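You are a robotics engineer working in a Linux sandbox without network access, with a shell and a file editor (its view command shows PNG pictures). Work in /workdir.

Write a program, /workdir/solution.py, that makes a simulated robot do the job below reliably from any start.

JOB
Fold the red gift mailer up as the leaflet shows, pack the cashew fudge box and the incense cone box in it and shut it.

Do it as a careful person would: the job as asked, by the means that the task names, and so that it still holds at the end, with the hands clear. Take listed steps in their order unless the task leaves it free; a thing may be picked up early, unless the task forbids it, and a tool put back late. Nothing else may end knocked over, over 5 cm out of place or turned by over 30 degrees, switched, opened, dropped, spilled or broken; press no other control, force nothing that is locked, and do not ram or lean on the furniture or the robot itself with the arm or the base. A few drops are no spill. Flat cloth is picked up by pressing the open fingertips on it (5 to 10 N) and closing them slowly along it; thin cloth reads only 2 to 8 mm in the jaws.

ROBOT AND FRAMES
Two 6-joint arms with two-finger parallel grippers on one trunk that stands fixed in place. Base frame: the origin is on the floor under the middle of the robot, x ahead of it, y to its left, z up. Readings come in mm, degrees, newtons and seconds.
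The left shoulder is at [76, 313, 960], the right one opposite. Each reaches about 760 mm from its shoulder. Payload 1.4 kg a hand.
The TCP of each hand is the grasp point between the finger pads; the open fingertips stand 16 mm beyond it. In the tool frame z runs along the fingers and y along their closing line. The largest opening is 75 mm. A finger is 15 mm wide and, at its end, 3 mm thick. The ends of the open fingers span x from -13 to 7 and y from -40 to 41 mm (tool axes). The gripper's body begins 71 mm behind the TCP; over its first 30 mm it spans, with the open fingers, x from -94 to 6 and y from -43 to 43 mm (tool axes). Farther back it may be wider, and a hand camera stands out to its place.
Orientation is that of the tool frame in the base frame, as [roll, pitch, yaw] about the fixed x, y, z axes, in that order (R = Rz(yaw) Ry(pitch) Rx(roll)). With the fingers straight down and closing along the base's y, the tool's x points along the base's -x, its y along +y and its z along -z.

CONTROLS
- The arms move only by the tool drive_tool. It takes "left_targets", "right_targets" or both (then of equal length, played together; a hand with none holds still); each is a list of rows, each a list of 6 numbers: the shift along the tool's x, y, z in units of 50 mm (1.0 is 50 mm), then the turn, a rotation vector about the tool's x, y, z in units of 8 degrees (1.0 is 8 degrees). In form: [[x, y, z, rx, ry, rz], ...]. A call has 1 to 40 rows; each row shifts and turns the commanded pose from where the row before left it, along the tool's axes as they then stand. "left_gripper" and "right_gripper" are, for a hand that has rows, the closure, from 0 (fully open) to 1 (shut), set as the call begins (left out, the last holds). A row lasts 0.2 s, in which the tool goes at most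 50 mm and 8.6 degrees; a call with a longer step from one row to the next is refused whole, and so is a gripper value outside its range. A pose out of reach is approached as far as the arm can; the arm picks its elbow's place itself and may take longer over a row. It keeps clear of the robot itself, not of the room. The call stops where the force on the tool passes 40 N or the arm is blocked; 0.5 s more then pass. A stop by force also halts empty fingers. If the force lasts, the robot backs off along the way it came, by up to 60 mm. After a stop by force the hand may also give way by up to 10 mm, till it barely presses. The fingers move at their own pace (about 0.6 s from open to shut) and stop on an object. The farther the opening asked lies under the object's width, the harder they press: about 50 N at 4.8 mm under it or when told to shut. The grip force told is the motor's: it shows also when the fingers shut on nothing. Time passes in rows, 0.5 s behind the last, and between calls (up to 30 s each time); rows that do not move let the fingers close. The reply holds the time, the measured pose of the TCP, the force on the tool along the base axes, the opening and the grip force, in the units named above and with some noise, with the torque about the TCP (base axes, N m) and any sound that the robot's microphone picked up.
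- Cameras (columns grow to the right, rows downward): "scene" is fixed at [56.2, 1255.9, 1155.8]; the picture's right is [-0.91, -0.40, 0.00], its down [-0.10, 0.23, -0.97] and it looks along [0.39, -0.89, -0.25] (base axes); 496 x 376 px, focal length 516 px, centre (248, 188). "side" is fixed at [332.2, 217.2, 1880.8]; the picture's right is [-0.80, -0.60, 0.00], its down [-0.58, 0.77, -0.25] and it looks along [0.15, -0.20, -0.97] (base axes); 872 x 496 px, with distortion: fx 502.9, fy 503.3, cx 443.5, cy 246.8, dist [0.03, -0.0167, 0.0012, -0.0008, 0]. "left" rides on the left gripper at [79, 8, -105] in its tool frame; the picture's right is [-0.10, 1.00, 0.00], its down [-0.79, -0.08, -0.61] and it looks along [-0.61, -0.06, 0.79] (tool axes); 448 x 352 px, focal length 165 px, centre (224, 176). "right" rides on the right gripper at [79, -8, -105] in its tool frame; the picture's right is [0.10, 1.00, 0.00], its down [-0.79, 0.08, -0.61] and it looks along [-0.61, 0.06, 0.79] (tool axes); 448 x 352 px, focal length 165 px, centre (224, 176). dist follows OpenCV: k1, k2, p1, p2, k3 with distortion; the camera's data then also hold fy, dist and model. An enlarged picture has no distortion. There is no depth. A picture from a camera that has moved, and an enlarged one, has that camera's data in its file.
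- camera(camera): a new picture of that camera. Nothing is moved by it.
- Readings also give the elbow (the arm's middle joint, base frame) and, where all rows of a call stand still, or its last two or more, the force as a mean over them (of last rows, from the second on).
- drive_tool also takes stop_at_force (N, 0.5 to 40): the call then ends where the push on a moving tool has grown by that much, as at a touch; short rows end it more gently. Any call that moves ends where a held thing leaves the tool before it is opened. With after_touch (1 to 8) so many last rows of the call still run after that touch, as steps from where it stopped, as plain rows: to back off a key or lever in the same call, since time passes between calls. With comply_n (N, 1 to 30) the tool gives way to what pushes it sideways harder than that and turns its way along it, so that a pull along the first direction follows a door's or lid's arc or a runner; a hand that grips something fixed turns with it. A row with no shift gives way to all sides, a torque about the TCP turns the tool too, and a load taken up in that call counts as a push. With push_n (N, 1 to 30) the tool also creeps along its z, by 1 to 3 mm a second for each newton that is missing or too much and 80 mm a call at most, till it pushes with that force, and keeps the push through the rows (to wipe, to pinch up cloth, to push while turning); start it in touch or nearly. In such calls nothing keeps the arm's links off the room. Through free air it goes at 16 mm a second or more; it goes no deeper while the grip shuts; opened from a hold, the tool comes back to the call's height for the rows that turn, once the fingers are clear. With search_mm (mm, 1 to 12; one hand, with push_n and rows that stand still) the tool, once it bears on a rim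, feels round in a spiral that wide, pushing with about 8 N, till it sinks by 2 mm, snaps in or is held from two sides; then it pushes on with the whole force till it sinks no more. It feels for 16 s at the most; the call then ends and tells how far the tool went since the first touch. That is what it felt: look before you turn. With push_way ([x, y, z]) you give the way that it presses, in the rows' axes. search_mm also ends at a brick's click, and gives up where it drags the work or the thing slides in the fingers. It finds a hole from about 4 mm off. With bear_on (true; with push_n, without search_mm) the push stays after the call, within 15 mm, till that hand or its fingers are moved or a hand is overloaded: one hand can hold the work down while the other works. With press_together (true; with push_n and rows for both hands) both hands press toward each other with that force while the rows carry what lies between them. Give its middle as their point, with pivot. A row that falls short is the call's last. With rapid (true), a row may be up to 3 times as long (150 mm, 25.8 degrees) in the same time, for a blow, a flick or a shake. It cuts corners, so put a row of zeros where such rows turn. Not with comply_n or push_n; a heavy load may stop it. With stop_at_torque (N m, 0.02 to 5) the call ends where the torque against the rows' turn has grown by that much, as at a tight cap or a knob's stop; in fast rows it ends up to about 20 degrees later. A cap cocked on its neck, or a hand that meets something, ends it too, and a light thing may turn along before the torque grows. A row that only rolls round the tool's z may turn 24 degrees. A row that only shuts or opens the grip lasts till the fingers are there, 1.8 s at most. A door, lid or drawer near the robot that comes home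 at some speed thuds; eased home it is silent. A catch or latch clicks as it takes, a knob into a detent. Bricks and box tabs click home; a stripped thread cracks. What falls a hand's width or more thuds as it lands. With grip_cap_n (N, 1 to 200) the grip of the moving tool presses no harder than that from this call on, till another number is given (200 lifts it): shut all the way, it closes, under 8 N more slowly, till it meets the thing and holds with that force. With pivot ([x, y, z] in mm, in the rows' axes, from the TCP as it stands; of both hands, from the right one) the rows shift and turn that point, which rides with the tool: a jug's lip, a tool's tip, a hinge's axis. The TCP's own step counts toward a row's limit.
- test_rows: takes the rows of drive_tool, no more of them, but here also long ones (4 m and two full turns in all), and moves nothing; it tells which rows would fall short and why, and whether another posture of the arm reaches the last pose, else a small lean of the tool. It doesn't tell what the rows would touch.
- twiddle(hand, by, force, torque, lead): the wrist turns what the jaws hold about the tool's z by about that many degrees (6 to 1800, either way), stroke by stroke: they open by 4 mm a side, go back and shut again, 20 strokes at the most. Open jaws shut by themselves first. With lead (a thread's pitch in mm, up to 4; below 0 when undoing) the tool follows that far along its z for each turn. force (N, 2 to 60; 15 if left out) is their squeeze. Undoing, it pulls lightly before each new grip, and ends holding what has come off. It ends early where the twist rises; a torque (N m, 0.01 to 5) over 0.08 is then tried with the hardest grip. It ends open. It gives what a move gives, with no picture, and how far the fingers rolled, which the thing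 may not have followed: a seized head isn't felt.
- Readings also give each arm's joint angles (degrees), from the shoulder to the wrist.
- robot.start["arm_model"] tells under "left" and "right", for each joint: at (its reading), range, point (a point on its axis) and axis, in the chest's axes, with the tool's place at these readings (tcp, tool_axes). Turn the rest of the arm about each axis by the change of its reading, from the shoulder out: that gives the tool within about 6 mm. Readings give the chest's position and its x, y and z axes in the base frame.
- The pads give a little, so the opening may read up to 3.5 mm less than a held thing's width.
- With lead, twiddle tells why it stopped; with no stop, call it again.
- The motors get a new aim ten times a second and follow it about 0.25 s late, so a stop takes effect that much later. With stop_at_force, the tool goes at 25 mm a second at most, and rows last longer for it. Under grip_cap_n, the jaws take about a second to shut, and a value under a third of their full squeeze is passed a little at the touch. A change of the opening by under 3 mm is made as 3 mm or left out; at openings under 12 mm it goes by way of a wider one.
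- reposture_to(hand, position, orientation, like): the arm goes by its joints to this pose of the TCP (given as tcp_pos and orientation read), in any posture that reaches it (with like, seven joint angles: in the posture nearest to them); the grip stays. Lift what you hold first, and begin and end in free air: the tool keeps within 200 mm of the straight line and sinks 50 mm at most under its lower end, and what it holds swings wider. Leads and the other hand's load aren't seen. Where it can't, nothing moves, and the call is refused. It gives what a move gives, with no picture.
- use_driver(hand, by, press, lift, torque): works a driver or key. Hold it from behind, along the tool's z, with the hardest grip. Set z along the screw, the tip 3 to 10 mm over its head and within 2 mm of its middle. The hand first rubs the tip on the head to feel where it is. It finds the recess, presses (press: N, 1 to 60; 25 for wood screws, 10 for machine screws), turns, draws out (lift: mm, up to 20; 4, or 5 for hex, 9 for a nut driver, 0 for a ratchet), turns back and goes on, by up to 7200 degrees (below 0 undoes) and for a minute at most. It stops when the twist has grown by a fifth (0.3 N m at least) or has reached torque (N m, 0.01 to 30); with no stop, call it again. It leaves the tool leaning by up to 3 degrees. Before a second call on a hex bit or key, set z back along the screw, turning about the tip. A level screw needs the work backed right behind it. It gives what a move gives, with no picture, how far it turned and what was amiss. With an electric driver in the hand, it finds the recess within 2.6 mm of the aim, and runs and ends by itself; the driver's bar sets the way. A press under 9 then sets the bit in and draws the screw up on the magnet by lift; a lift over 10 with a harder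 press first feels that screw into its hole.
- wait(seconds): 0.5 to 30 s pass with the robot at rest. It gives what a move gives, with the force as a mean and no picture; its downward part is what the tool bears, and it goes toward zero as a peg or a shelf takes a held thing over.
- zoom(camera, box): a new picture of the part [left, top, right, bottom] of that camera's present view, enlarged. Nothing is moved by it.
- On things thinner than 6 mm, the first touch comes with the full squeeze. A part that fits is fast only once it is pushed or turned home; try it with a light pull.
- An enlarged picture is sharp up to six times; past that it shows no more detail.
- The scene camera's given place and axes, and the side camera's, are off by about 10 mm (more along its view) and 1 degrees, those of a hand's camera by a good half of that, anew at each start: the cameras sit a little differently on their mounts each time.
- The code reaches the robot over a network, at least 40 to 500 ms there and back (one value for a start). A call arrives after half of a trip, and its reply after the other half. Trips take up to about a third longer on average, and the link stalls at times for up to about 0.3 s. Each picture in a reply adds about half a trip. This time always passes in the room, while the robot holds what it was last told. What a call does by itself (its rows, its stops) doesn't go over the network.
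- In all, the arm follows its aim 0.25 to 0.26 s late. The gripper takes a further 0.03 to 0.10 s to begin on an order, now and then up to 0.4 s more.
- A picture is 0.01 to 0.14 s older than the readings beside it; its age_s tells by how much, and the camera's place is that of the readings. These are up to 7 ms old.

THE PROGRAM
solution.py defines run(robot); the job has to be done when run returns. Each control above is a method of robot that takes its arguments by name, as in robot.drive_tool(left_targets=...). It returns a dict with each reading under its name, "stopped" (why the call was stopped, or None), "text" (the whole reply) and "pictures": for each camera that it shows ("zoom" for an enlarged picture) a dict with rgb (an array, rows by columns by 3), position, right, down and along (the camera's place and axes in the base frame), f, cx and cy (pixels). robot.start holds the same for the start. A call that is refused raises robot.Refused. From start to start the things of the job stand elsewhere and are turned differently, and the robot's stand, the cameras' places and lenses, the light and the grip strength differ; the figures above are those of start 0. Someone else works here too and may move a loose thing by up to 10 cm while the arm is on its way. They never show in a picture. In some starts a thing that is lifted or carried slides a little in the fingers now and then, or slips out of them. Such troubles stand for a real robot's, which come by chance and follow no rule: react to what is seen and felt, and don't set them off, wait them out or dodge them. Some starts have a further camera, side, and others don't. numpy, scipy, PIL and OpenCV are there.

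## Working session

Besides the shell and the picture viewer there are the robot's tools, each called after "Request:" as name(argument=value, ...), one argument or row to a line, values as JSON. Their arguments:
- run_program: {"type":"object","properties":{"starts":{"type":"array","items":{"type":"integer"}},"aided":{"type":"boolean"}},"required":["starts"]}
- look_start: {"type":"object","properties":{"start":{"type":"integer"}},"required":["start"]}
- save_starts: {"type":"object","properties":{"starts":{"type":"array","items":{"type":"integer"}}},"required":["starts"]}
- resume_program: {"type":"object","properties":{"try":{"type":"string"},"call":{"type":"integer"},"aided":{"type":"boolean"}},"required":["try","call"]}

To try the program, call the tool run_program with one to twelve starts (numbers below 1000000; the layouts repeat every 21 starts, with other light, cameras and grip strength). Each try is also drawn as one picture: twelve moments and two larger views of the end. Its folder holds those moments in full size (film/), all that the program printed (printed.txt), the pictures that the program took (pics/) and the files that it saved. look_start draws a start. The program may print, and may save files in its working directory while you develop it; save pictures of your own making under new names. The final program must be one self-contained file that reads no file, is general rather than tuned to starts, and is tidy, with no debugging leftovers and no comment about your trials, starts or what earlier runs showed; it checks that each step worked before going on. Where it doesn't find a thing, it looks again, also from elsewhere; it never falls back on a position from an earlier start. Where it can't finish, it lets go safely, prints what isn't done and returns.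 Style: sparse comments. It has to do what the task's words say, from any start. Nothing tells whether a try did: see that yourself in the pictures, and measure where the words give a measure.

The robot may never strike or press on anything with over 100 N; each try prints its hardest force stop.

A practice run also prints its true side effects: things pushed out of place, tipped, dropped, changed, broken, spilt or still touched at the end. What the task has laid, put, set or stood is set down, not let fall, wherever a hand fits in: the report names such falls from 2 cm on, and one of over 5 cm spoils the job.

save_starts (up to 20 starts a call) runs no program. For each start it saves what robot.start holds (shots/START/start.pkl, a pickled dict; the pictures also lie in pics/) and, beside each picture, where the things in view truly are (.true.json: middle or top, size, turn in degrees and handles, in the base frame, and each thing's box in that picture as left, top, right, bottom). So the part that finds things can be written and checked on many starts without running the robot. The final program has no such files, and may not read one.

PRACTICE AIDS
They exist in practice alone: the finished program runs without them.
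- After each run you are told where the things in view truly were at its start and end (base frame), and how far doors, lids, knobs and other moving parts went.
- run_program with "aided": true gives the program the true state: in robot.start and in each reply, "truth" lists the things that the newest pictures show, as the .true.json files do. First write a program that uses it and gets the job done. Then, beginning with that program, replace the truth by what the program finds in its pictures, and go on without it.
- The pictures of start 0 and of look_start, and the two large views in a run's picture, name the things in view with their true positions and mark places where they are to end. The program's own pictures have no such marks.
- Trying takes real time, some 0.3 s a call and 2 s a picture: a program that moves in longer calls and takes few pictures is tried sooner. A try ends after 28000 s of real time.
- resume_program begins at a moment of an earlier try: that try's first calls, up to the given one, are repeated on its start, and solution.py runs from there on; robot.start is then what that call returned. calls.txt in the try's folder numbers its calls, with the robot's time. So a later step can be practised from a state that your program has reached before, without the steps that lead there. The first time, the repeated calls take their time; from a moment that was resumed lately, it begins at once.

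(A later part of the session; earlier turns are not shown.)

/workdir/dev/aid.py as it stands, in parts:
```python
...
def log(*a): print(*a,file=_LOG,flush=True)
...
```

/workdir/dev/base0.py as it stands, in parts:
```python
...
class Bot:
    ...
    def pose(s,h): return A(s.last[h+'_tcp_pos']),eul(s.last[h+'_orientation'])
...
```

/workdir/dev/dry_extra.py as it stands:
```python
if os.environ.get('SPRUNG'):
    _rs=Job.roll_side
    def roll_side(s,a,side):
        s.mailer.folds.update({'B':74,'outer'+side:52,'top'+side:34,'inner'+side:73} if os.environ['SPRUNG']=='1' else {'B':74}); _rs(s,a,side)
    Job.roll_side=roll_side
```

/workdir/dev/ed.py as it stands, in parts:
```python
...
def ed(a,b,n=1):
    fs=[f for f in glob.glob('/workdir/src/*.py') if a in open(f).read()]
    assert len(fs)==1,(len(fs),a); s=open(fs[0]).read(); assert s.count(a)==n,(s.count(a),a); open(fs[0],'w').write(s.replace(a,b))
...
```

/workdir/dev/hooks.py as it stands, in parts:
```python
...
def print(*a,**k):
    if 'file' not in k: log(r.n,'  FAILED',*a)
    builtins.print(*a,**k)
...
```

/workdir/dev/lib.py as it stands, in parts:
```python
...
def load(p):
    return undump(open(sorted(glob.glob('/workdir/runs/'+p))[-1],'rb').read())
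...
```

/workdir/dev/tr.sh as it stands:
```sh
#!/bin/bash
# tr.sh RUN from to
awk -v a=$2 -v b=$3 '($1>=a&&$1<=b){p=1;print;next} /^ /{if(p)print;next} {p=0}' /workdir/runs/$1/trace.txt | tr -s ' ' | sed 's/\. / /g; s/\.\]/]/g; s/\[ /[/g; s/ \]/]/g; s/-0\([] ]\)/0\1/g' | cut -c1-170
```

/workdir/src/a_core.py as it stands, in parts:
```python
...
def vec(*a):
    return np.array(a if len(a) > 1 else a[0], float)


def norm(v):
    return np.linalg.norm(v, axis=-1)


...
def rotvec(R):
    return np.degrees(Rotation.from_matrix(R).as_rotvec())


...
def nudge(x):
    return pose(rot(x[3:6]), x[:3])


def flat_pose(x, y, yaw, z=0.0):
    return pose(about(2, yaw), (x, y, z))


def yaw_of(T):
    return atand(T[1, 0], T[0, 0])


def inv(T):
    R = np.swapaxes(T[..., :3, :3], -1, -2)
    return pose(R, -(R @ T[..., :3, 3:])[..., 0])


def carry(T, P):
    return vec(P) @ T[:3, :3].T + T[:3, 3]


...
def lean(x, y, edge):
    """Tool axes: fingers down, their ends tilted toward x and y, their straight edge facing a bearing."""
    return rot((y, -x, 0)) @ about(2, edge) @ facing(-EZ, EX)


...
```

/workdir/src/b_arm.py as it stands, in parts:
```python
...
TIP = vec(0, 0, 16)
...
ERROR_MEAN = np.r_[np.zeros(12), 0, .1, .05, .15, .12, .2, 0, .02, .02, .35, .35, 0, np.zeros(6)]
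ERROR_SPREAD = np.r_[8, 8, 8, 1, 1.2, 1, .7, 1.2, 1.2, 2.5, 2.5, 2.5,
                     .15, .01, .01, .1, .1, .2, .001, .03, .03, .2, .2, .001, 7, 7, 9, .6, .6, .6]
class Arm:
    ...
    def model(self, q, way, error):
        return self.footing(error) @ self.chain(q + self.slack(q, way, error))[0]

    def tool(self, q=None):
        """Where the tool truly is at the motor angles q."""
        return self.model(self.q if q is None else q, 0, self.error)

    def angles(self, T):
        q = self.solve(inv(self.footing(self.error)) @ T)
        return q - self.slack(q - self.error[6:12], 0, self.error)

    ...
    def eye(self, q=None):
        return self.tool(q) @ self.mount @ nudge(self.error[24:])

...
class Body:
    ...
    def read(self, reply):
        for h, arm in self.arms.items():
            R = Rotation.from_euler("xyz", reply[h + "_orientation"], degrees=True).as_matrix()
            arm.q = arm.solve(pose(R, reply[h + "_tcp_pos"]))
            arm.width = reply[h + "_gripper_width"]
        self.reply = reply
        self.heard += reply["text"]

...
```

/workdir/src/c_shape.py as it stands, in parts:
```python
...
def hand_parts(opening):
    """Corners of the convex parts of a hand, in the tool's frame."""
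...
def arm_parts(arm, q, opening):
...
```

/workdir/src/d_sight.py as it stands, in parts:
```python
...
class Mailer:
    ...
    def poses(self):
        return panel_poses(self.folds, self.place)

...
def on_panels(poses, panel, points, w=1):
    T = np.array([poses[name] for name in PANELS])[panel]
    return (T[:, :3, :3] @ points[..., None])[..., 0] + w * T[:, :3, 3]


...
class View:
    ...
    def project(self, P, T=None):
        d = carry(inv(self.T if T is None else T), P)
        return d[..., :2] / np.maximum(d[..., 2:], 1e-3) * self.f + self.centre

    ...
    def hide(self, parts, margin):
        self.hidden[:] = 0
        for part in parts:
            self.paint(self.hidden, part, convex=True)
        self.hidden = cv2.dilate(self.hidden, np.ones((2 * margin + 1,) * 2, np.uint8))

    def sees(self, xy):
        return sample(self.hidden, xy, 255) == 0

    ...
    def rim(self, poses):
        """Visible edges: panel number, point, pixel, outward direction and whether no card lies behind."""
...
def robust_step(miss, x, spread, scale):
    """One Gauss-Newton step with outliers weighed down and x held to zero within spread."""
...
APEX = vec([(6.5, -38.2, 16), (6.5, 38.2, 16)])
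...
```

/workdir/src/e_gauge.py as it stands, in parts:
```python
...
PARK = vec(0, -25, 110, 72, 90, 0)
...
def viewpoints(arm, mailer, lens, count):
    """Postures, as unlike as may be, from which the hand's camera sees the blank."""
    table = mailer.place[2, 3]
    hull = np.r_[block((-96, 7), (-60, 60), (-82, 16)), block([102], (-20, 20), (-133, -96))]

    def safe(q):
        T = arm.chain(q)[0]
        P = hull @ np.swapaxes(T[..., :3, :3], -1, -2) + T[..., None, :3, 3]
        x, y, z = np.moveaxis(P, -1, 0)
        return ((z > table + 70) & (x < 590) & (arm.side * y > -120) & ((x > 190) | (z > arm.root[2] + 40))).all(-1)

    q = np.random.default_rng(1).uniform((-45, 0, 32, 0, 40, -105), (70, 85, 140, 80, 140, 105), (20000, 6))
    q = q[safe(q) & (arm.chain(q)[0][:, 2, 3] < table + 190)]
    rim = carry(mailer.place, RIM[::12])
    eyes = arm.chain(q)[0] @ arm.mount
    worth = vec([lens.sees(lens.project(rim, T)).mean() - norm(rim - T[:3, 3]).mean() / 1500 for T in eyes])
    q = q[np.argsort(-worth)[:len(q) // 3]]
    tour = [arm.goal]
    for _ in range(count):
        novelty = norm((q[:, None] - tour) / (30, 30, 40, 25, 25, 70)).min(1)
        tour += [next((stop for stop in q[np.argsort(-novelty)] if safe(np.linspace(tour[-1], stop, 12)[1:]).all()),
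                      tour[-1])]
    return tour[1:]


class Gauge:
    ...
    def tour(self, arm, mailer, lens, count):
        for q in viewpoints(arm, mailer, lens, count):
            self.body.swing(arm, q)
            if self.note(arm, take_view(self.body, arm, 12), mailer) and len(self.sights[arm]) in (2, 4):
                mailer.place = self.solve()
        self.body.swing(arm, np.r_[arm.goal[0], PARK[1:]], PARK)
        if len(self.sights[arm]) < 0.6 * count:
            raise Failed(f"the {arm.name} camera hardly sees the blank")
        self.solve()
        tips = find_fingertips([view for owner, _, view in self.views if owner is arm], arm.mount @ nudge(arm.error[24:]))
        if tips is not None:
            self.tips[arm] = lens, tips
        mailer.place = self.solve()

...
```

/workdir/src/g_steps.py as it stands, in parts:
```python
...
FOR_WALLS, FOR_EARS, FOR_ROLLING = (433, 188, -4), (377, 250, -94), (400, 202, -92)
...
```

```bash
cd /workdir && dev/tr.sh 086_start325 326 360 | cut -d' ' -f1,3-; echo; dev/tr.sh 086_start320 335 362 | cut -d' ' -f1,3-
```

```text
326 clamp l [-53 -63 40] [-56 -62 36] [0 0 -15] [0 -1 -12] 2.2 53.3
327 go r [248 -8 110] [250 -11 109] [0 0 0] [0 0 1] 56.0 0.0
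328 roll_side r [111 -8 105] [107 -9 108] [-1 0 -0.5] [0 0 0] 56.0 0.1
329 roll_side r [93 -8 104] [93 -10 103] [-2.2 0 -2] [-1 0 -1] 56.0 0.0
330 roll_side r [79 -8 98] [79 -10 95] [-2.8 0 -3.5] [-2 0 -2] 56.0 0.0
331 roll_side r [68 -8 88] [71 -11 83] [-2 0 -4] [-1 0 -2] 56.0 0.0
332 roll_side r [62 -8 76] [69 -11 73] [-1 0 -4] [0 0 -2] 56.0 0.0
333 roll_side r [61 -8 65] [68 -11 63] [0 0 -4] [-1 0 -3] 56.0 0.1
334 roll_side r [64 -8 53] [64 -10 51] [0 0 -3.6] [0 0 -3] 43.1 0.4
335 roll_side r [70 -8 43] [73 -12 39] [0 0 -2.8] [0 0 -2] 35.8 0.7
336 roll_side r [78 -8 38] [78 -11 37] [0 0 -2] [-1 1 -3] 26.9 0.7
337 roll_side r [84 -8 35] [85 -11 35] [0 0 -1.2] [-1 1 -3] 19.9 1.8
338 roll_side r [98 -2 19] [93 -8 16] [0 0 -2] [1 0 0] 27.7 0.1
339 roll_side r [98 -2 19] [100 -7 16] [0 0 -2] [0 1 -2] 9.2 7.9
340 roll_side r [100 -2 11] [101 -9 5] [0 0 -11] [1 0 -9] 9.5 9.1
341 roll_side r [100 -2 15] [101 -4 11] [0 0 0] [0 0 1] 9.2 8.3
342 roll_side r [98 -2 35] [92 -2 35] [0 0 0] [1 0 0] 28.3 0.3
343 roll_side r [98 -2 35] [100 -1 34] [0 0 0] [0 0 -2] 8.7 30.3
344 roll_side r [100 -2 27] [100 -4 27] [0 0 -11] [0 0 -12] 8.7 30.1
345 roll_side r [100 -2 31] [101 0 34] [0 0 0] [0 0 -2] 8.7 30.4
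346 roll_side r [98 -2 19] [93 1 24] [0 0 0] [0 0 -2] 27.7 0.4
347 roll_side r [98 -2 19] [99 1 24] [0 0 0] [-1 0 -3] 9.0 9.4
348 roll_side r [100 -2 11] [100 -2 14] [0 0 -11] [0 0 -13] 9.2 10.9
349 roll_side r [100 -2 15] [100 3 20] [0 0 0] [-1 0 -3] 9.0 9.6
350 roll_side r [98 -2 35] [93 -1 36] [0 0 0] [0 0 -2] 28.0 0.7
351 roll_side r [98 -2 35] [100 -1 36] [0 0 0] [-1 0 -3] 8.4 31.2
352 roll_side r [100 -2 27] [100 -3 30] [0 0 -11] [0 1 -13] 8.4 30.5
353 roll_side r [100 -2 31] [100 1 36] [0 0 0] [-1 0 -3] 8.4 30.3
354 roll_side r [98 -2 19] [93 1 26] [0 0 0] [0 0 -2] 27.4 0.0
355 roll_side r [98 -2 19] [99 2 26] [0 0 0] [-1 0 -3] 9.0 9.7
356 roll_side r [100 -2 11] [99 -1 17] [0 0 -11] [-1 1 -14] 9.2 11.6
357 roll_side r [100 -2 15] [100 3 23] [0 0 0] [-1 0 -4] 9.0 10.1
358 roll_side r [98 -2 35] [94 1 35] [0 0 0] [0 0 -2] 28.0 0.8
359 roll_side r [98 -2 35] [99 1 35] [0 0 0] [0 0 -2] 8.4 32.5
360 roll_side r [100 -2 27] [99 -3 28] [0 0 -11] [0 0 -12] 8.4 32.0

335 go r [248 -8 110] [248 -6 110] [0 0 0] [-2 1 -1] 56.6 0.1
336 roll_side r [111 -8 105] [108 -3 108] [-1 0 -0.5] [-1 0 -2] 56.6 0.0
337 roll_side r [93 -8 104] [91 -4 103] [-2.2 0 -2] [-2 0 -2] 56.3 0.2
338 roll_side r [79 -8 98] [80 -5 97] [-2.8 0 -3.5] [-3 0 -4] 56.3 0.1
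339 roll_side r [68 -8 88] [70 -6 86] [-2 0 -4] [-2 0 -4] 56.6 0.0
340 roll_side r [62 -8 76] [66 -5 74] [-1 0 -4] [-2 0 -5] 56.6 0.0
341 roll_side r [61 -8 65] [66 -6 65] [0 0 -4] [-2 0 -5] 56.6 0.1
342 roll_side r [63 -8 53] [61 -6 55] [0 0 -3.6] [-2 0 -6] 42.6 0.4
343 roll_side r [70 -8 43] [68 -6 49] [0 0 -2.8] [-2 1 -6] 35.8 0.9
344 roll_side r [78 -8 38] [76 -6 40] [0 0 -2] [-2 1 -5] 38.6 0.5
345 roll_side r [84 -8 35] [82 -6 38] [0 0 -1.2] [-1 1 -3] 21.8 2.3
346 roll_side r [98 -2 19] [92 -4 19] [0 0 -2] [0 0 -1] 28.0 0.3
347 roll_side r [98 -2 19] [98 -4 19] [0 0 -2] [-1 0 -2] 9.0 7.5
348 roll_side r [100 -2 11] [99 -5 3] [0 0 -11] [0 -1 -9] 9.5 9.7
349 roll_side r [100 -2 15] [98 -2 10] [0 0 0] [0 -1 1] 9.5 9.6
350 roll_side r [98 -2 35] [97 -1 33] [0 0 0] [-1 0 0] 28.3 0.0
351 roll_side r [98 -2 35] [98 -2 33] [0 0 0] [-1 0 -1] 8.7 35.8
352 roll_side r [100 -2 27] [98 -5 27] [0 0 -11] [-1 1 -12] 8.7 35.9
353 roll_side r [100 -2 31] [98 -1 32] [0 0 0] [-1 0 -1] 8.7 36.0
354 roll_side r [98 -2 19] [92 1 25] [0 0 0] [0 0 -2] 27.7 0.0
355 roll_side r [98 -2 19] [97 2 24] [0 0 0] [-1 0 -3] 9.2 10.5
356 roll_side r [100 -2 11] [98 0 12] [0 0 -11] [-1 0 -13] 9.5 11.9
357 roll_side r [100 -2 15] [98 4 17] [0 0 0] [-1 0 -2] 9.2 10.0
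358 roll_side r [100 -2 15] [98 3 19] [0 0 0] [-1 0 -3] 36.1 0.1
359 roll_side r [128 -35 115] [128 -31 115] [0 0 0] [-1 0 -1] 36.1 0.2
```

```bash
cd /workdir && cat dev/aid.py | head -90; cat dev/snap.sh; sed -n 20,60p dev/lib.py; cat dev/geo.py | head -40
```

```text
import pickle, time
np.set_printoptions(precision=1, suppress=True, linewidth=220)
SH={'front wall':'F','back wall':'B','lid':'lid','tuck flap':'tuck','left lid wing':'wingL','right lid wing':'wingR','left front ear':'earFL','right front ear':'earFR','left back ear':'earBL','right back ear':'earBR','left outer wall':'outerL','right outer wall':'outerR','left wall top':'topL','right wall top':'topR','left inner wall':'innerL','right inner wall':'innerR'}
class Spy:
    def __init__(s,robot,n=0): s.r=robot; s.start=robot.start; s.Refused=robot.Refused; s.n=n; s.truth={}; s.fresh=set(); s.seen=set(); s.note(robot.start); s.t0=time.time()
    def note(s,r):
        s.fresh=set()
        for t in r.get('truth') or []:
            k=SH.get(t['name'][16:],t['name']); s.truth[k]=t; s.fresh.add(k); s.seen.add(k)
    def __getattr__(s,name):
        def f(**k):
            r=getattr(s.r,name)(**k); s.n+=1; s.note(r)
            if name in('drive_tool','reposture_to','wait'):
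                odd=[l for l in r['text'].split('\n') if not l.startswith(('clock','left_','right_','chest','stops so far','left joints','right joints'))]
                if odd: log('  !!',s.n,odd)
            return r
        return f
    def mailer(s):
        t=s.truth['red gift mailer']; return flat_pose(*t['centre'][:2],t['yaw'],740)
    def line(s,keys=None):
        if 'red gift mailer' not in s.truth: return ''
        t=s.truth['red gift mailer']
        return f"M{[int(x) for x in t['centre']]} {t['yaw']:.0f} t{t['tilt']} "+' '.join(f"{k}={s.truth[k]['now']:.0f}"+('' if k in s.fresh else '?') for k in SH.values() if k in s.truth and (k in keys if keys else abs(s.truth[k]['now'])>=1))
_LOG=open('log.txt','w')
def log(*a): print(*a,file=_LOG,flush=True)
def zoom_at(robot,c,name,P,half):
    d=vec(P)-c['position']; z=d@c['along']
    x=c['cx']+c['f']*(d@c['right'])/z; y=c['cy']+c['f']*(d@c['down'])/z; H,W=c['rgb'].shape[:2]
    b=min(half*c['f']/z,H/2); a=b*W/H
    x=np.clip(x,a,W-a); y=np.clip(y,b,H-b)
    return robot.zoom(camera=name,box=[int(x-a),int(y-b),int(x+a),int(y+b)])
import io, base64, zlib
class _Pk(pickle.Pickler):
    def persistent_id(s,o):
        if isinstance(o,Spy): return '@robot'
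        if isinstance(o,type) and o.__module__==Failed.__module__ and globals().get(o.__name__) is o: return o.__name__
class _Un(pickle.Unpickler):
    def persistent_load(s,n): return s.robot if n=='@robot' else globals()[n]
def dump(o,name):
    f=io.BytesIO(); _Pk(f).dump(o); open(name,'wb').write(zlib.compress(f.getvalue(),1))
def undump(data,robot=None):
    u=_Un(io.BytesIO(zlib.decompress(data))); u.robot=robot; return u.load()
def ck(tag):
    dump(J,f'ck_{tag}_{r.n}.bin'); log('== ck',tag,r.n,f'{time.time()-r.t0:.0f}s')
def begin(robot):
    global r,J,b,L,R
    r=Spy(robot,N0)
    J=undump(base64.b64decode(STATE),r) if STATE else Job(r)
    b=J.body; L,R=b.left,b.right
    if STATE: b.read(robot.start)
    return J
def sh(a,tag=''):
    M=J.mailer.place
    log(r.n,tag,a.name[0],carry(inv(M),carry(a.tool(a.goal),a.point)),carry(inv(M),a.at()),'F',M[:3,:3].T@a.push(),'w',a.width)
def snap(u=0,v=0,h=40,half=170,cam='scene'):
    zoom_at(r,CAMS[cam],cam,carry(J.mailer.place,(u,v,h)),half); log(r.n,'snap',' '.join(f"{k}={r.truth[k]['now']:.0f}" for k in SH.values() if k in r.fresh and abs(r.truth[k]["now"])>=.5))
def mline(m):
    return f"{m.place[:3,3]} {yaw_of(m.place):.1f} "+' '.join(f'{k}={v:.0f}' for k,v in m.folds.items() if abs(v)>=1.5)
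def show(*a,**k): pass
def dbg(*a): pass
#!/bin/bash
# snap.sh RUN a b KEYS(regex) : trace with true angles
/workdir/dev/tr.sh $1 $2 $3 >/dev/null; python3 - "$@" <<'P'
import sys,re
run,a,b,keys=sys.argv[1:5]; p=0
for l in open(f'/workdir/runs/{run}/trace.txt'):
    if l[0]!=' ':
        p=int(a)<=int(l.split()[0])<=int(b)
        if p: g=[' '.join('%g'%(float(x)+0) for x in s.split()) for s in re.findall(r'\[(.*?)\]',l)]; print('\n'+l.split()[0],l.split()[3],'|'.join(g),end=' ')
    elif p: print(*re.findall(r' (t[\d.]+|(?:%s)=\S+)'%keys,l),end='')
P
from scipy.spatial import ConvexHull
import pickle
np.set_printoptions(precision=1, suppress=True, linewidth=220)
def arms():
    st=pickle.load(open('/workdir/shots/0/start.pkl','rb'))
    class X: start=st
    return list(Body(X).arms.values())
def _dots():
    D={}
    for k,(_,_,_,o) in PANELS.items():
        e=np.concatenate([np.linspace(a,b,int(norm(b-a)/2)+2)[:-1] for a,b in zip(o,np.roll(o,-1,0))])
        g=[(x,y,0) for x in np.arange(o[:,0].min()+2,o[:,0].max(),4) for y in np.arange(o[:,1].min()+2,o[:,1].max(),4) if cv2.pointPolygonTest(np.float32(o[:,:2]),(x,y),False)>0]
        D[k]=np.r_[e,vec(g)]
    return D
DOTS=_dots()
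PN=['f0','f1','f2','f3']*2+['plate','lump','stalk','cam','motor','j5','link4','j4','fore','upper']
def gaps(parts,folds,M,lim=25):
    """{panel:(gap,part)} under lim, and table"""
    Ps=panel_poses(folds,M); out={}
    W={k:carry(Ps[k],d) for k,d in DOTS.items()}
    for n,p in zip(PN,parts):
        t=p[:,2].min()-M[2,3]
        if t<out.get('table',(lim,))[0]: out['table']=(round(t),n)
        lo,hi=p.min(0)-lim,p.max(0)+lim; E=None
        for k,w in W.items():
            w=w[((w>lo)&(w<hi)).all(1)]
            if not len(w): continue
            if E is None: E=np.unique(ConvexHull(p).equations.round(4),axis=0)
            g=(w@E[:,:3].T+E[:,3]).max(1).min()-1.5
            if g<out.get(k,(lim,))[0]: out[k]=(round(g),n)
    return out
_DIRS=unit(np.random.default_rng(0).normal(size=(1500,3)))
def armgap(A,B):
    a=np.array([(p@_DIRS.T).min(0) for p in A]); b=np.array([(p@_DIRS.T).max(0) for p in B])
    g=(a[:,None]-b[None]).max(2); i,j=np.unravel_index(g.argmin(),g.shape); return round(g.min()),PN[i],PN[j]
def draw(partsets,folds,M,eye=(1,.6,.8),size=400,span=620,centre=None):
    R=facing(-vec(eye),np.cross(-vec(eye),(0,0,1)) if abs(eye[2])<50 else (0,-1,0)); c=M[:3,3]+(0,0,90) if centre is None else centre
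    im=np.full((size,size,3),235,'u1'); zb=np.full((size,size),1e9); yy,xx=np.mgrid[:size,:size]
    def face(p,col):
        d=(p-c)@R*size/span; d[:,:2]+=size/2; n=unit(np.cross(d,np.roll(d,-1,0)).sum(0))
```

```bash
cd /workdir && grep -n "== 1[01]" runs/086_start325/log.txt; sed -n '325,345p' runs/086_start325/calls.txt | cut -c1-120; ls runs/086_start325/pics | grep png | tail -42 | tr '\n' ' '; cat runs/086_start325/printed.txt | tail; ls runs/086_start325 | grep -v -e fit_ -e ck_
```

```text
65:== 10 fold the right wall up call 293 946s clock 547.6
69:== 11 lock the right wall call 318 1035s clock 592.9
325 605.0 s zoom
326 607.1 s drive_tool
327 611.4 s drive_tool
328 616.4 s drive_tool
329 617.8 s drive_tool
330 619.2 s drive_tool
331 620.5 s drive_tool
332 621.8 s drive_tool
333 623.0 s drive_tool
334 624.4 s drive_tool
335 626.1 s drive_tool
336 627.9 s drive_tool
337 629.5 s drive_tool
338 630.9 s drive_tool
339 632.7 s drive_tool
340 634.4 s drive_tool
341 636.0 s drive_tool
342 637.5 s drive_tool
343 639.5 s drive_tool
344 641.3 s drive_tool
345 642.9 s drive_tool
364_zoom.png 365_zoom.png 423_left.png 424_right.png 425_zoom.png 426_zoom.png 437_left.png 438_right.png 439_zoom.png 440_zoom.png 442_left.png 443_right.png 444_zoom.png 445_zoom.png 500_left.png 501_right.png 502_zoom.png 503_zoom.png 514_left.png 515_right.png 516_zoom.png 517_zoom.png 519_left.png 520_right.png 521_zoom.png 522_zoom.png 581_left.png 582_right.png 583_zoom.png 584_zoom.png 596_left.png 597_right.png 598_zoom.png 599_zoom.png 602_left.png 603_right.png 604_zoom.png 605_zoom.png 661_left.png 662_right.png 663_zoom.png 664_zoom.png box_0052_c.bin
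box_0052_i.bin
calls.txt
film
film.png
log.txt
pics
printed.txt
solution.py
trace.txt
```

View /workdir/runs/086_start325/film.png

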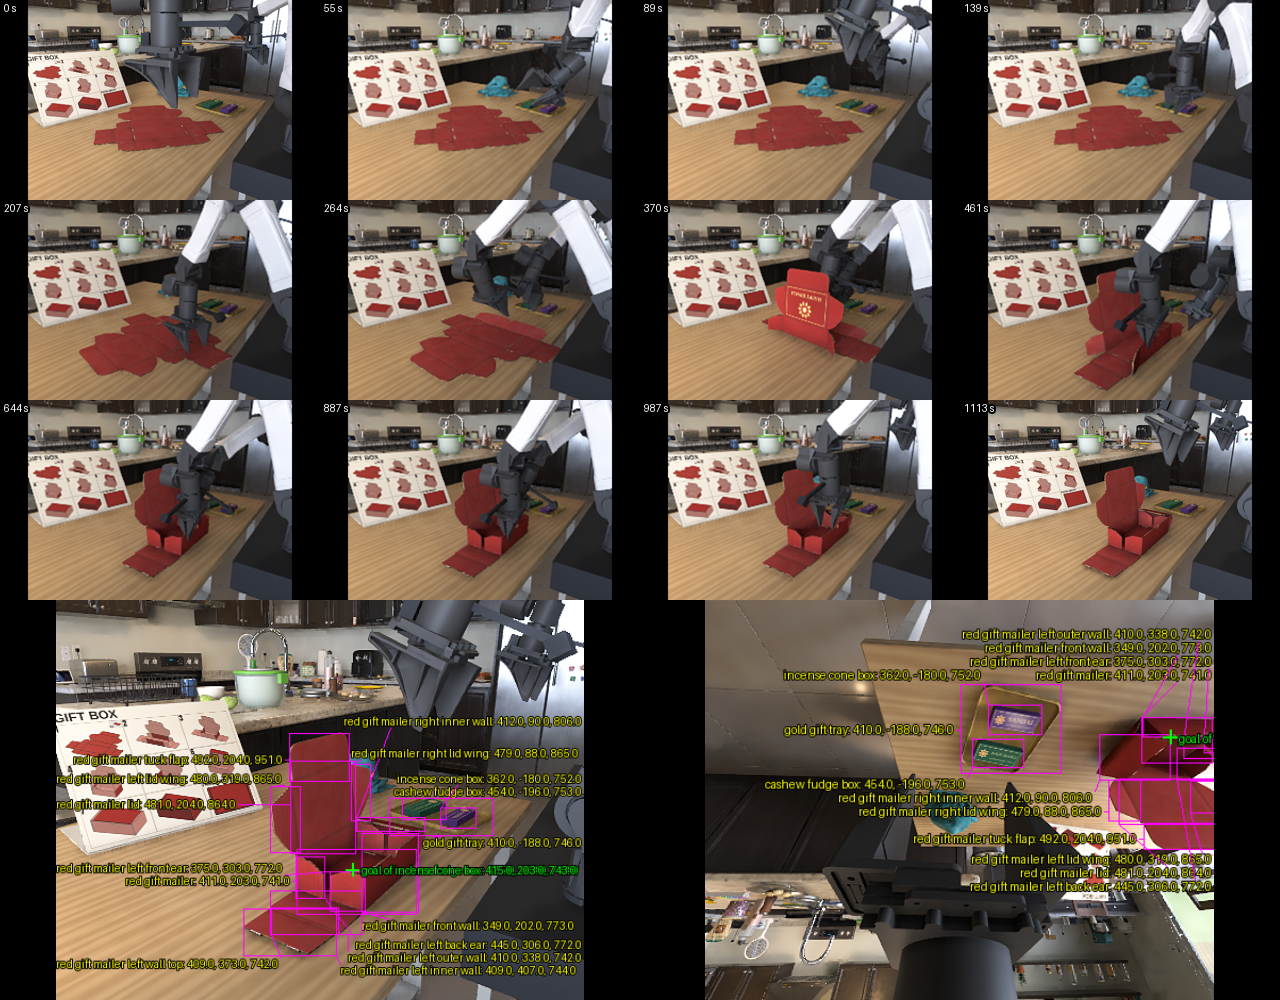

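```bash
cd /workdir && cat > dev/t_click.py <<'E'
import glob,re,sys
for d in sorted(glob.glob('/workdir/runs/'+sys.argv[1]+'_*')):
    clicks={}
    for l in open(d+'/log.txt'):
        if '!!' in l and 'click' in l: clicks[int(l.split()[1])]=l.count('click')
    out={11:[],13:[]}; prev=None
    for l in open(d+'/trace.txt'):
        if l[0]==' ': continue
        w=l.split(); n,k=int(w[0]),int(w[1])
        g=[[float(x) for x in s.split()] for s in re.findall(r'\[(.*?)\]',l)]
        if k in out and w[2]=='roll_side':
            if g[2][2]<-8: out[k].append('%d>%d/%d %.1f %dN f%d'%(prev[1][2],g[1][2],g[1][1],float(w[-2]),float(w[-1]),-g[3][2])+'*'*clicks.get(n,0))
            elif n in clicks: out[k].append('(w%s)'%w[-2]+'*'*clicks[n])
        prev=g
    for k in out:
        if out[k]: print(d[14:17],d[23:],'RL'[k>11],' | '.join(out[k][:6]))
E
python3 dev/t_click.py '08[256]'
```

```text
082 106 R 29>25/-6 17.6 56N f13 | 41>31/-4 9.6 12N f12**
082 106 L 20>17/-3 8.6 34N f20 | 35>30/-1 9.2 11N f14**
082 111 R 30>27/-4 17.8 57N f15 | 41>34/-2 9.2 12N f14**
082 111 L 23>15/-2 9.6 10N f15**
082 113 R 27>24/-3 9.2 21N f16**
082 113 L 22>12/-3 9.2 9N f13**
082 114 R 26>22/-4 9.0 18N f15**
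082 114 L 21>13/-2 9.4 14N f13**
082 115 R 29>24/-4 8.8 28N f15 | 40>31/-3 9.4 14N f12**
082 115 L 19>16/-1 9.1 22N f16**
082 118 R 34>29/-2 18.0 44N f16 | 43>36/-1 15.5 35N f14 | 24>15/0 9.4 9N f14**
082 118 L 20>17/-2 9.0 24N f16 | 34>25/-2 9.7 9N f8
082 119 R 31>27/-2 17.8 54N f16 | 39>33/-1 15.5 36N f13 | 29>24/1 15.3 35N f15 | 36>24/-2 9.5 11N f10**
082 119 L 20>10/-1 9.4 9N f9**
082 121 R 29>26/-5 8.5 60N f14 | 36>30/-4 8.5 50N f12 | 28>24/0 8.8 27N f15 | 33>25/-4 9.5 10N f10**
082 121 L 23>11/-3 9.4 10N f11**
082 124 R 29>26/-4 19.0 46N f15 | 39>35/-2 15.1 36N f13 | 28>24/1 9.1 17N f15 | 34>30/-2 8.8 32N f12 | 17>7/-2 9.4 9N f10**
082 124 L 23>20/-2 9.1 21N f20**
082 125 R 28>26/-3 8.5 42N f17 | 35>27/0 9.4 11N f13**
082 125 L 22>13/0 9.4 13N f11**
085 210 R 28>25/-4 17.2 35N f14 | 36>31/-4 8.8 30N f12
085 210 L 21>17/-1 9.0 23N f19 | (w8.8)**
085 212 R 41>37/-6 12.2 37N f19 | 42>42/-3 8.0 51N f17 | 21>17/0 8.6 21N f15 | 32>21/-3 9.1 10N f11 | 20>16/-2 8.5 26N f14 | 33>24/-3 9.1 11N f11
085 213 R 30>27/-2 8.6 40N f15 | 35>27/-3 9.4 12N f11**
085 213 L 21>19/-1 8.8 28N f19 | 35>26/-3 9.4 11N f9**
085 217 R 27>14/-3 9.3 14N f12**
085 217 L 21>19/-2 17.4 37N f22 | 37>33/-2 9.3 18N f17**
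085 218 R 29>27/-1 18.3 48N f15 | 41>37/0 14.9 37N f15 | 22>10/2 9.6 10N f13**
085 218 L 22>20/-3 17.1 38N f23 | 36>29/-2 9.6 12N f13**
085 221 R 30>27/-4 18.7 41N f16 | 39>35/-2 16.0 40N f14 | 29>26/0 18.3 41N f17 | 36>32/0 15.6 37N f12 | 22>19/-1 9.0 17N f15 | 34>30/-3 9.0 31N f13
085 221 L 21>19/-3 8.6 36N f21 | 36>34/-2 9.0 22N f18 | 18>16/-7 9.0 30N f20 | 36>31/-3 9.0 28N f16**
085 222 R 30>26/-3 8.9 27N f16 | 40>35/0 8.9 25N f15 | 25>18/2 9.2 13N f14**
085 222 L 20>18/-5 8.9 25N f20 | 36>35/-3 8.9 31N f20
085 224 R 29>24/-6 17.6 40N f14 | 40>33/-6 14.4 36N f13 | 25>21/-3 8.5 38N f15 | 36>27/-4 9.5 12N f13**
085 224 L 22>21/-2 18.3 42N f25 | 36>33/-3 12.2 31N f20 | 19>10/-2 9.5 8N f10**
085 227 R 28>24/-5 19.2 50N f15 | 39>30/-3 9.5 13N f12**
085 227 L 21>18/-2 9.0 24N f19 | 37>28/-1 9.5 9N f11**
085 228 R 29>18/-2 9.4 11N f14**
085 228 L 21>19/-3 8.6 32N f21 | 36>28/-2 9.4 11N f12**
085 229 R 30>27/-2 18.4 43N f17 | 38>34/-2 14.8 53N f14 | 26>23/1 8.6 37N f16 | 40>33/2 9.4 10N f15**
085 229 L 19>18/-2 9.0 19N f17**
085 230 R 30>27/-4 19.5 44N f15 | 36>33/-4 16.0 34N f13 | 21>13/0 9.4 11N f13**
085 230 L 19>6/-1 9.4 7N f4**
086 316 R 18>15/-7 8.7 34N f13 | 31>23/-6 9.3 13N f10**
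086 316 L 20>12/-4 9.6 11N f13**
086 317 R 21>14/-4 9.1 12N f13**
086 317 L 19>17/-4 8.7 36N f18 | 34>29/-2 9.5 13N f12**
086 319 R 18>7/-6 9.2 7N f11**
086 319 L 19>10/-2 9.5 9N f8**
086 320 R 19>3/-5 9.5 9N f9 | 33>27/-5 8.7 35N f12 | 24>12/0 9.5 11N f13 | (w9.2)**
086 320 L 18>5/-5 9.5 9N f5**
086 321 R 20>16/-4 9.1 11N f12**
086 321 L 20>14/-4 9.4 12N f16**
086 323 R 21>11/-2 9.6 9N f12**
086 323 L 19>13/-4 9.6 11N f15**
086 324 R 23>16/-3 9.5 10N f12**
086 324 L 17>11/-9 9.5 13N f16**
086 325 R 16>5/-9 9.5 9N f9 | 34>27/-4 8.7 30N f12 | 24>14/-2 9.2 10N f13 | 36>30/-3 8.4 30N f13 | 26>17/-1 9.2 11N f14 | 35>28/-3 8.4 32N f12
086 331 R 20>12/-3 9.5 12N f12**
086 331 L 22>18/-6 16.5 39N f22 | 37>32/-4 9.2 11N f16**
086 333 R 25>21/-6 19.4 53N f12 | 40>35/-4 14.6 53N f13 | 18>15/-3 8.8 21N f12 | 34>28/-6 9.4 9N f13**
086 333 L 18>15/-5 9.4 13N f18**
```

```bash
cd /workdir && ls runs/086_start328/pics | grep png | head -30 | tr '\n' ' '; cat dev/mont.py; cat runs/086_start328/pics/$(ls runs/086_start328/pics | grep 'right.*json' | grep -v true | sed -n 3p) | head -c 700; cat dev/dry.py | head -70
```

```text
000_left.png 000_right.png 000_scene.png 000_side.png 003_left.png 004_right.png 007_left.png 009_left.png 013_left.png 016_left.png 019_left.png 022_left.png 025_left.png 028_left.png 031_left.png 034_left.png 038_right.png 042_right.png 044_right.png 048_right.png 051_right.png 055_right.png 059_right.png 061_right.png 064_right.png 066_right.png 071_left.png 072_right.png 075_left.png 077_left.png import sys,cv2,numpy as np,glob,os
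# mont.py out cols width files...
out,cols,w=sys.argv[1],int(sys.argv[2]),int(sys.argv[3]); ims=[]
for f in sys.argv[4:]:
    im=cv2.imread(f); im=cv2.resize(im,(w,int(im.shape[0]*w/im.shape[1])),interpolation=cv2.INTER_AREA if w<im.shape[1] else cv2.INTER_CUBIC)
    cv2.putText(im,os.path.basename(f)[:-4],(4,16),0,0.5,(0,255,255),1,cv2.LINE_AA); ims.append(im)
rows=[]
for i in range(0,len(ims),cols):
    r=ims[i:i+cols]; h=max(x.shape[0] for x in r)
    r=[np.pad(x,((0,h-x.shape[0]),(0,0),(0,0))) for x in r]+[np.zeros((h,w,3),np.uint8)]*(cols-len(r)); rows.append(np.hstack(r))
cv2.imwrite(out,np.vstack(rows))
{"position": [357.2, 82.5, 845.2], "right": [0.3415, 0.8869, 0.3109], "down": [-0.16, -0.2711, 0.9491], "along": [0.9261, -0.3739, 0.0493], "f": 164.7, "cx": 224.0, "cy": 176.0, "age_s": 0.014}# dry.py layouts... [-v] : ideal robot, no physics; per step joint room and gaps. SHOW=step draws that step
import os,sys,pickle,traceback,glob,json,time
exec(compile(''.join(open(f).read() for f in sorted(glob.glob('/workdir/src/*.py'))),'solution','exec')); exec(open('/workdir/dev/geo.py').read())
V='-v' in sys.argv; IMS=[]; SHOW=eval(os.environ.get('SHOW','-1')); exec(os.environ.get('SET',''))
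class Fake:
    class Refused(Exception): pass
    def __getattr__(s,n): return lambda **k:dict(s.start,text='clock',stopped=None)
MOV={1:[],2:['F','earF'],3:['B','earB','lid','wing','tuck'],4:['B','earB','lid','wing','tuck'],5:['F','earF'],6:['earBR'],7:['earFR'],8:['earBL'],9:['earFL'],12:['outerL','topL','innerL'],10:['outerR','topR','innerR'],11:['outerR','topR','innerR','earFR','earBR'],13:['outerL','topL','innerL','earFL','earBL'],16:['wingL'],17:['wingR'],18:['tuck'],19:['tuck','lid','wing']}
def drive(s,arm,plan=(),rest=0,**o):
    plans={arm:list(plan)}
    n=max(len(p) for p in plans.values()); w=[f.name for f in traceback.extract_stack()[::-1] if f.filename=='solution' and f.name not in('move','swing','track','pursue','follow','go')][0]; S['t']+=.2*(n+rest)+.8; S['n']+=1
    def note(k,v): S[k]=min(S.get(k,(999,)),v+(w,))
    for i in range(n):
        for a,p in plans.items():
            if p: a.q,a.force=p[min(i,len(p)-1)]; a.goal=a.sent=a.q; m=np.minimum(a.q-LOWEST,HIGHEST-a.q); note('room',(round(m.min()),a.name[0]+str(m.argmin()+1)))
        if i%3==0 or i==n-1:
            P=[arm_parts(x,x.q,x.opening) for x in s.arms.values()]; Q=P[a.side<0]; note('arms',armgap(*P)); note('beam',armgap(Q[:-1],[block((-75,156),(-400,400),(830,895))])[:2])
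            note('table',min((round(p[:,2].min()-740),k) for k,p in zip(PN,Q) if k not in('f0','f1')))
            for k,(g,part) in gaps([p+1000*(x in('f0','f1')) for x,p in zip(PN,Q)],J.mailer.folds,J.mailer.place,12).items():
                if k!='table' and w!='tow' and not k.startswith(tuple(MOV.get(K,[]))): note('card',(g,a.name[0]+part,k))
    for a in plans:
        a.width=W if o.get('grip_cap_n')==12 or len(a.load) else max(a.opening,2.5); note('lag',(-round(abs(a.command(a.q,a.force)-a.q).max()),a.name[0]))
    s.heard+='click'
    if K==SHOW: IMS.append(draw([arm_parts(x,x.q,x.opening) for x in s.arms.values()],J.mailer.folds,J.mailer.place,eye=eval(os.environ.get('EYE','(1,.1,.35)')),size=320))
Body.drive=drive
def look(s,*k):
    S['looks']+=1
    if PERT and sys._getframe(1).f_code.co_name in('tow','slide_blank'): s.mailer.place=s.mailer.place@flat_pose(*RNG.normal(size=3)*(4,4,1.5))
Bench.look=look; PERT=int(os.environ.get('PERT',0))
def find_box(v,name,m,inside=False):
    global W
    W=GOODS[name][1]
    if name in IN: return m.place@shift(8,27 if name==FIRST else -25,3)
    return flat_pose(*T[name]['centre'][:2],T[name]['yaw'],743)
take_view=lambda *a:0; _sd=Job.set_down; Job.set_down=lambda s,n,a:(_sd(s,n,a),IN.add(n))
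_bh=Job.best_hold; _pick=Job.pick
def pick(s,n,p):
    c,t,h=_bh(s,n,p,s.mailer)
    if V or c>130: print(lay,'pick cost %.0f tilt %.0f'%(c,np.degrees(np.arccos(-h[2,2]))),s.mailer.place[:2,3].round(),round(yaw_of(s.mailer.place)))
    return _pick(s,n,p)
Job.pick=pick; FROM=int(os.environ.get('FROM',1))
exec(open('/workdir/dev/dry_extra.py').read())
for lay in [int(a) for a in sys.argv[1:] if a.isdigit()]:
    Fake.start=pickle.load(open(f'/workdir/shots/{lay}/start.pkl','rb')); J=Job(Fake()); T={}
    for f in glob.glob(f'/workdir/shots/{lay}/pics/*.true.json'): T|={t['name']:t for t in json.load(open(f))['things']}
    t=T['red gift mailer']; J.mailer=Mailer(flat_pose(*t['centre'][:2],t['yaw'],740)); J.table=Table([View(Fake.start['pictures']['side'])],J.mailer); J.table.edge={1:332,0:295,5:298}.get(lay%21,245)
    J.table.taken[:,:110]=0; J.table.mark_tray(*[vec(T[n]['centre']) for n in GOODS]); tot=0
    for a in J.body.arms.values(): a.q=a.goal=a.sent=PARK; a.adrift=False
    RNG=np.random.default_rng(PERT+100*lay); IN=set()
    for a in J.body.arms.values(): a.error=ERROR_MEAN+bool(PERT)*.7*ERROR_SPREAD*RNG.normal(size=30)
    for K,(title,step,*d) in list(enumerate(J.steps()))[1:int(os.environ.get('STOP',99))]:
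        S=dict(t=0,n=0,looks=0)
        if K<FROM:
            J.mailer.folds.update(d[0] if d else {}); J.mailer=J.mailer.bent(**({"B":90,"F":90} if K>12 else {})); J.mailer.place=J.table.spot(J.mailer,FOR_WALLS if K<6 else FOR_ROLLING); IN|={FIRST} if K==14 else set(); J.laid={FIRST:shift(0,27,0)[:3,3]+CORNERS*GOODS[FIRST]}; continue
        try: step(0); J.mailer.folds.update(d[0] if d else {})
        except Failed as e: print(lay,K,'FAILED',e,[f'{f.name}:{f.lineno}' for f in traceback.extract_tb(sys.exc_info()[2])][1:]); break
        bad={k:v for k,v in S.items() if isinstance(v,tuple) and v[0]<dict(room=0,arms=10,beam=8,table=6,card=-9,lag=-17)[k]}; tot+=S['t']
        if V or bad: print(lay,K,title,J.mailer.place[:2,3].round(),*(['%ds %dc %dl'%(S['t'],S['n'],S['looks'])] if V else []),*[f'{k}={v}'.replace("'",'').replace(' ','') for k,v in bad.items()])
    if V: print(lay,'total %ds'%tot)
if IMS: sheet(IMS[::len(IMS)//15+1],5)
```

```bash
cd /workdir/runs/086_start328/pics && python3 /workdir/dev/mont.py /tmp/m.png 4 280 000_side.png 004_right.png 03[89]_right.png 0[456]?_right.png
```

```text
(no output)
```

View /tmp/m.png

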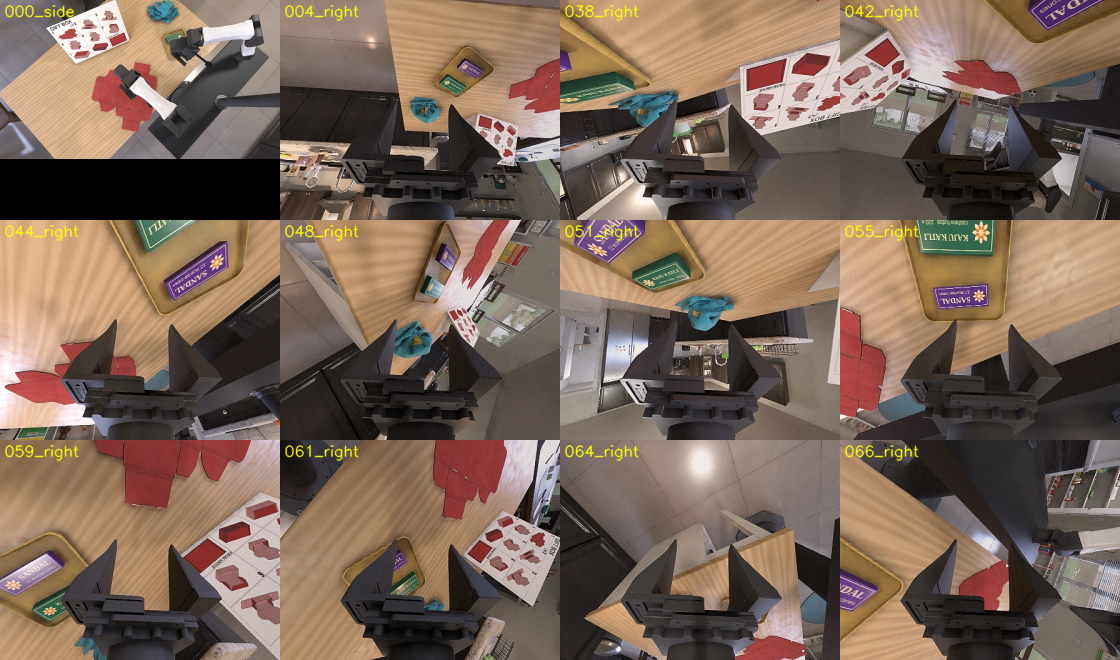

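```bash
cd /workdir && cat > dev/t_view.py <<'E'
exec(open('/workdir/dev/lib.py').read())
import json,sys
st=pickle.load(open('/workdir/shots/0/start.pkl','rb'))
def lens_of(arm):
    v=View(st['pictures'][arm.name]); v.T=arm.eye(); v.hide([carry(arm.tool(),p) for p in hand_parts(75)[:-2]]+arm_parts(arm,arm.q,75)[-6:-5],12); return v
def quality(arm,m,qs,lens):
    g=[]; 
    for q in qs:
        v=copy.copy(lens); v.T=arm.eye(q); panel,local,x,n,_=v.rim(m.poses())
        if len(panel)<85: continue
        P=on_panels(m.poses(),panel,local); _,H,_=robust_step(lambda d:((v.project(P,v.T@nudge(d))-x)*n).sum(1),np.zeros(6),vec(20,20,20,5,5,5),.5)
        d=6*np.linalg.inv(H)+np.diag(vec(.5,.5,.5,.15,.15,.15)**2); g.append((q,v.T,np.linalg.cholesky(np.linalg.inv(d)).T))
    def f(e):
        out=[(e-ERROR_MEAN)/ERROR_SPREAD,lens.project(APEX,arm.mount@nudge(e[24:])).ravel()/.25]
        for q,T,W in g:
            D=inv(T)@arm.model(q,0,e)@arm.mount@nudge(e[24:]); out.append(W@np.r_[D[:3,3],rotvec(D[:3,:3])])
        return np.concatenate(out)
    e0=f(ERROR_MEAN); J=np.stack([(f(ERROR_MEAN+d)-e0)/1e-3 for d in 1e-3*np.eye(30)],1); C=np.linalg.inv(J.T@J)
    s=[]
    for T in (pose(lean(0,40,180),(400,130,760)),pose(lean(0,28,-90),(330,180,780)),pose(lean(26,0,180),(400,100,780))):
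        q=arm.angles(T); h=lambda e:carry(arm.model(q,0,e),TIP); K=np.stack([(h(ERROR_MEAN+d)-h(ERROR_MEAN))/1e-3 for d in 1e-3*np.eye(30)],1); s.append(np.sqrt(np.trace(K@C@K.T)))
    return len(g),round(np.mean(s),1)
if __name__=='__main__':
  for lay in [*range(21),-1]:
    T={}
    for f in glob.glob(f'/workdir/shots/{max(lay,0)}/pics/*.true.json'): T|={t['name']:t for t in json.load(open(f))['things']}
    t=T['red gift mailer']; m=Mailer(flat_pose(*t['centre'][:2],t['yaw'],740) if lay>=0 else flat_pose(*FOR_WALLS,740)); out=[]
    for arm in (L,R):
        lens=lens_of(arm); arm.goal=PARK; out.append(quality(arm,m,[PARK]+viewpoints(arm,m,lens,10),lens))
    print(lay,m.place[:2,3],round(yaw_of(m.place)),*out)
E
python3 dev/t_view.py | sed 's/np.float64//g'
```

```text
0 [498. 226.] -86 (11, (0.8)) (11, (1.0))
1 [571. 233.] 50 (11, (0.8)) (11, (1.0))
2 [480. 270.] 43 (11, (0.8)) (10, (1.2))
3 [487. 167.] -61 (11, (0.8)) (11, (1.0))
4 [405. 277.] -39 (11, (0.9)) (10, (1.5))
5 [469. 141.] -56 (11, (0.8)) (11, (1.0))
6 [387. 230.] -92 (11, (0.8)) (11, (0.9))
7 [498. 224.] -60 (11, (0.8)) (10, (1.2))
8 [449. 131.] -61 (11, (0.8)) (11, (1.0))
9 [415. 355.] -148 (11, (0.9)) (8, (1.5))
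10 [501. 197.] -133 (11, (0.8)) (11, (0.9))
11 [390.  39.] -13 (11, (0.9)) (11, (0.9))
12 [490. 243.] -59 (11, (0.8)) (10, (1.2))
13 [362. 336.] -56 (11, (1.0)) (8, (1.6))
14 [395. 202.] 0 (11, (0.8)) (9, (1.4))
15 [409.  59.] -99 (11, (0.8)) (11, (0.9))
16 [459. 224.] -81 (11, (0.9)) (11, (1.0))
17 [481. 208.] 26 (11, (0.8)) (10, (1.1))
18 [437. 127.] -124 (11, (0.8)) (11, (0.9))
19 [457. 232.] -95 (11, (0.8)) (11, (0.9))Traceback (most recent call last):
  File "/workdir/dev/t_view.py", line 27, in <module>
    t=T['red gift mailer']; m=Mailer(flat_pose(*t['centre'][:2],t['yaw'],740) if lay>=0 else flat_pose(*FOR_WALLS,740)); out=[]
      ~^^^^^^^^^^^^^^^^^^^
KeyError: 'red gift mailer'
```

```bash
cd /workdir && cat dev/ed.py; ls shots | tr '\n' ' '; cat > /tmp/e.py <<'E'
exec(open('/workdir/dev/ed.py').read())
ed("""    worth = vec([lens.sees(lens.project(rim, T)).mean() - norm(rim - T[:3, 3]).mean() / 1500 for T in eyes])
    q = q[np.argsort(-worth)[:len(q) // 3]]
""","""    seen = vec([lens.sees(lens.project(rim, T)).mean() for T in eyes])
    worth = seen * np.minimum((eyes[:, 2, 3] - table) / norm(eyes[:, :3, 3] - rim.mean(0)), 0.7)
    q = q[worth > np.clip(0.3, *np.quantile(worth, (0.65, 0.93)))]
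""")
ed("if len(self.sights[arm]) < 0.6 * count:","if len(self.sights[arm]) < 7:")
E
python3 /tmp/e.py; sed -i 's/\[\*range(21),-1\]/[*range(20),41,-1]/' dev/t_view.py; python3 dev/t_view.py 2>&1| sed 's/np.float64//g' | tr '\n' ';'
```

```text
import glob
def ed(a,b,n=1):
    fs=[f for f in glob.glob('/workdir/src/*.py') if a in open(f).read()]
    assert len(fs)==1,(len(fs),a); s=open(fs[0]).read(); assert s.count(a)==n,(s.count(a),a); open(fs[0],'w').write(s.replace(a,b))
def redef(name,text):
    """replace a def/class (by its first line's start, with indentation) by text"""
    import re
    for f in glob.glob('/workdir/src/*.py'):
        s=open(f).read(); m=re.search(r'^( *)(def|class) '+name+r'\b',s,re.M)
        if m:
            e=re.search(r'\n+(?= {0,%d}\S)|\n*\Z'%len(m[1]),s[m.end():]); open(f,'w').write(s[:m.start()]+text.strip('\n')+s[m.end()+e.start():]); return
    assert 0,name
0 1 10 1001 1002 1003 1004 1005 1006 11 12 13 14 15 16 17 18 19 2 21 22 23 24 25 26 27 28 29 3 30 4 5 500000 500001 500002 6 7 8 9 999999 0 [498. 226.] -86 (11, (0.8)) (10, (1.1));1 [571. 233.] 50 (11, (0.8)) (11, (0.9));2 [480. 270.] 43 (11, (0.9)) (11, (1.1));3 [487. 167.] -61 (11, (0.8)) (11, (1.0));4 [405. 277.] -39 (11, (0.9)) (11, (1.2));5 [469. 141.] -56 (11, (0.9)) (11, (1.0));6 [387. 230.] -92 (11, (0.9)) (11, (0.9));7 [498. 224.] -60 (11, (0.8)) (11, (1.1));8 [449. 131.] -61 (11, (0.8)) (11, (0.9));9 [415. 355.] -148 (11, (0.9)) (11, (1.1));10 [501. 197.] -133 (11, (0.8)) (11, (0.9));11 [390.  39.] -13 (11, (0.9)) (11, (0.9));12 [490. 243.] -59 (11, (1.0)) (11, (1.1));13 [362. 336.] -56 (11, (0.9)) (11, (1.3));14 [395. 202.] 0 (11, (0.8)) (11, (1.1));15 [409.  59.] -99 (11, (0.9)) (11, (0.9));16 [459. 224.] -81 (11, (0.8)) (11, (1.0));17 [481. 208.] 26 (11, (0.9)) (11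, (1.1));18 [437. 127.] -124 (11, (0.8)) (11, (1.0));19 [457. 232.] -95 (11, (0.8)) (11, (1.0));Traceback (most recent call last):;  File "/workdir/dev/t_view.py", line 27, in <module>;    t=T['red gift mailer']; m=Mailer(flat_pose(*t['centre'][:2],t['yaw'],740) if lay>=0 else flat_pose(*FOR_WALLS,740)); out=[];      ~^^^^^^^^^^^^^^^^^^^;KeyError: 'red gift mailer';
```

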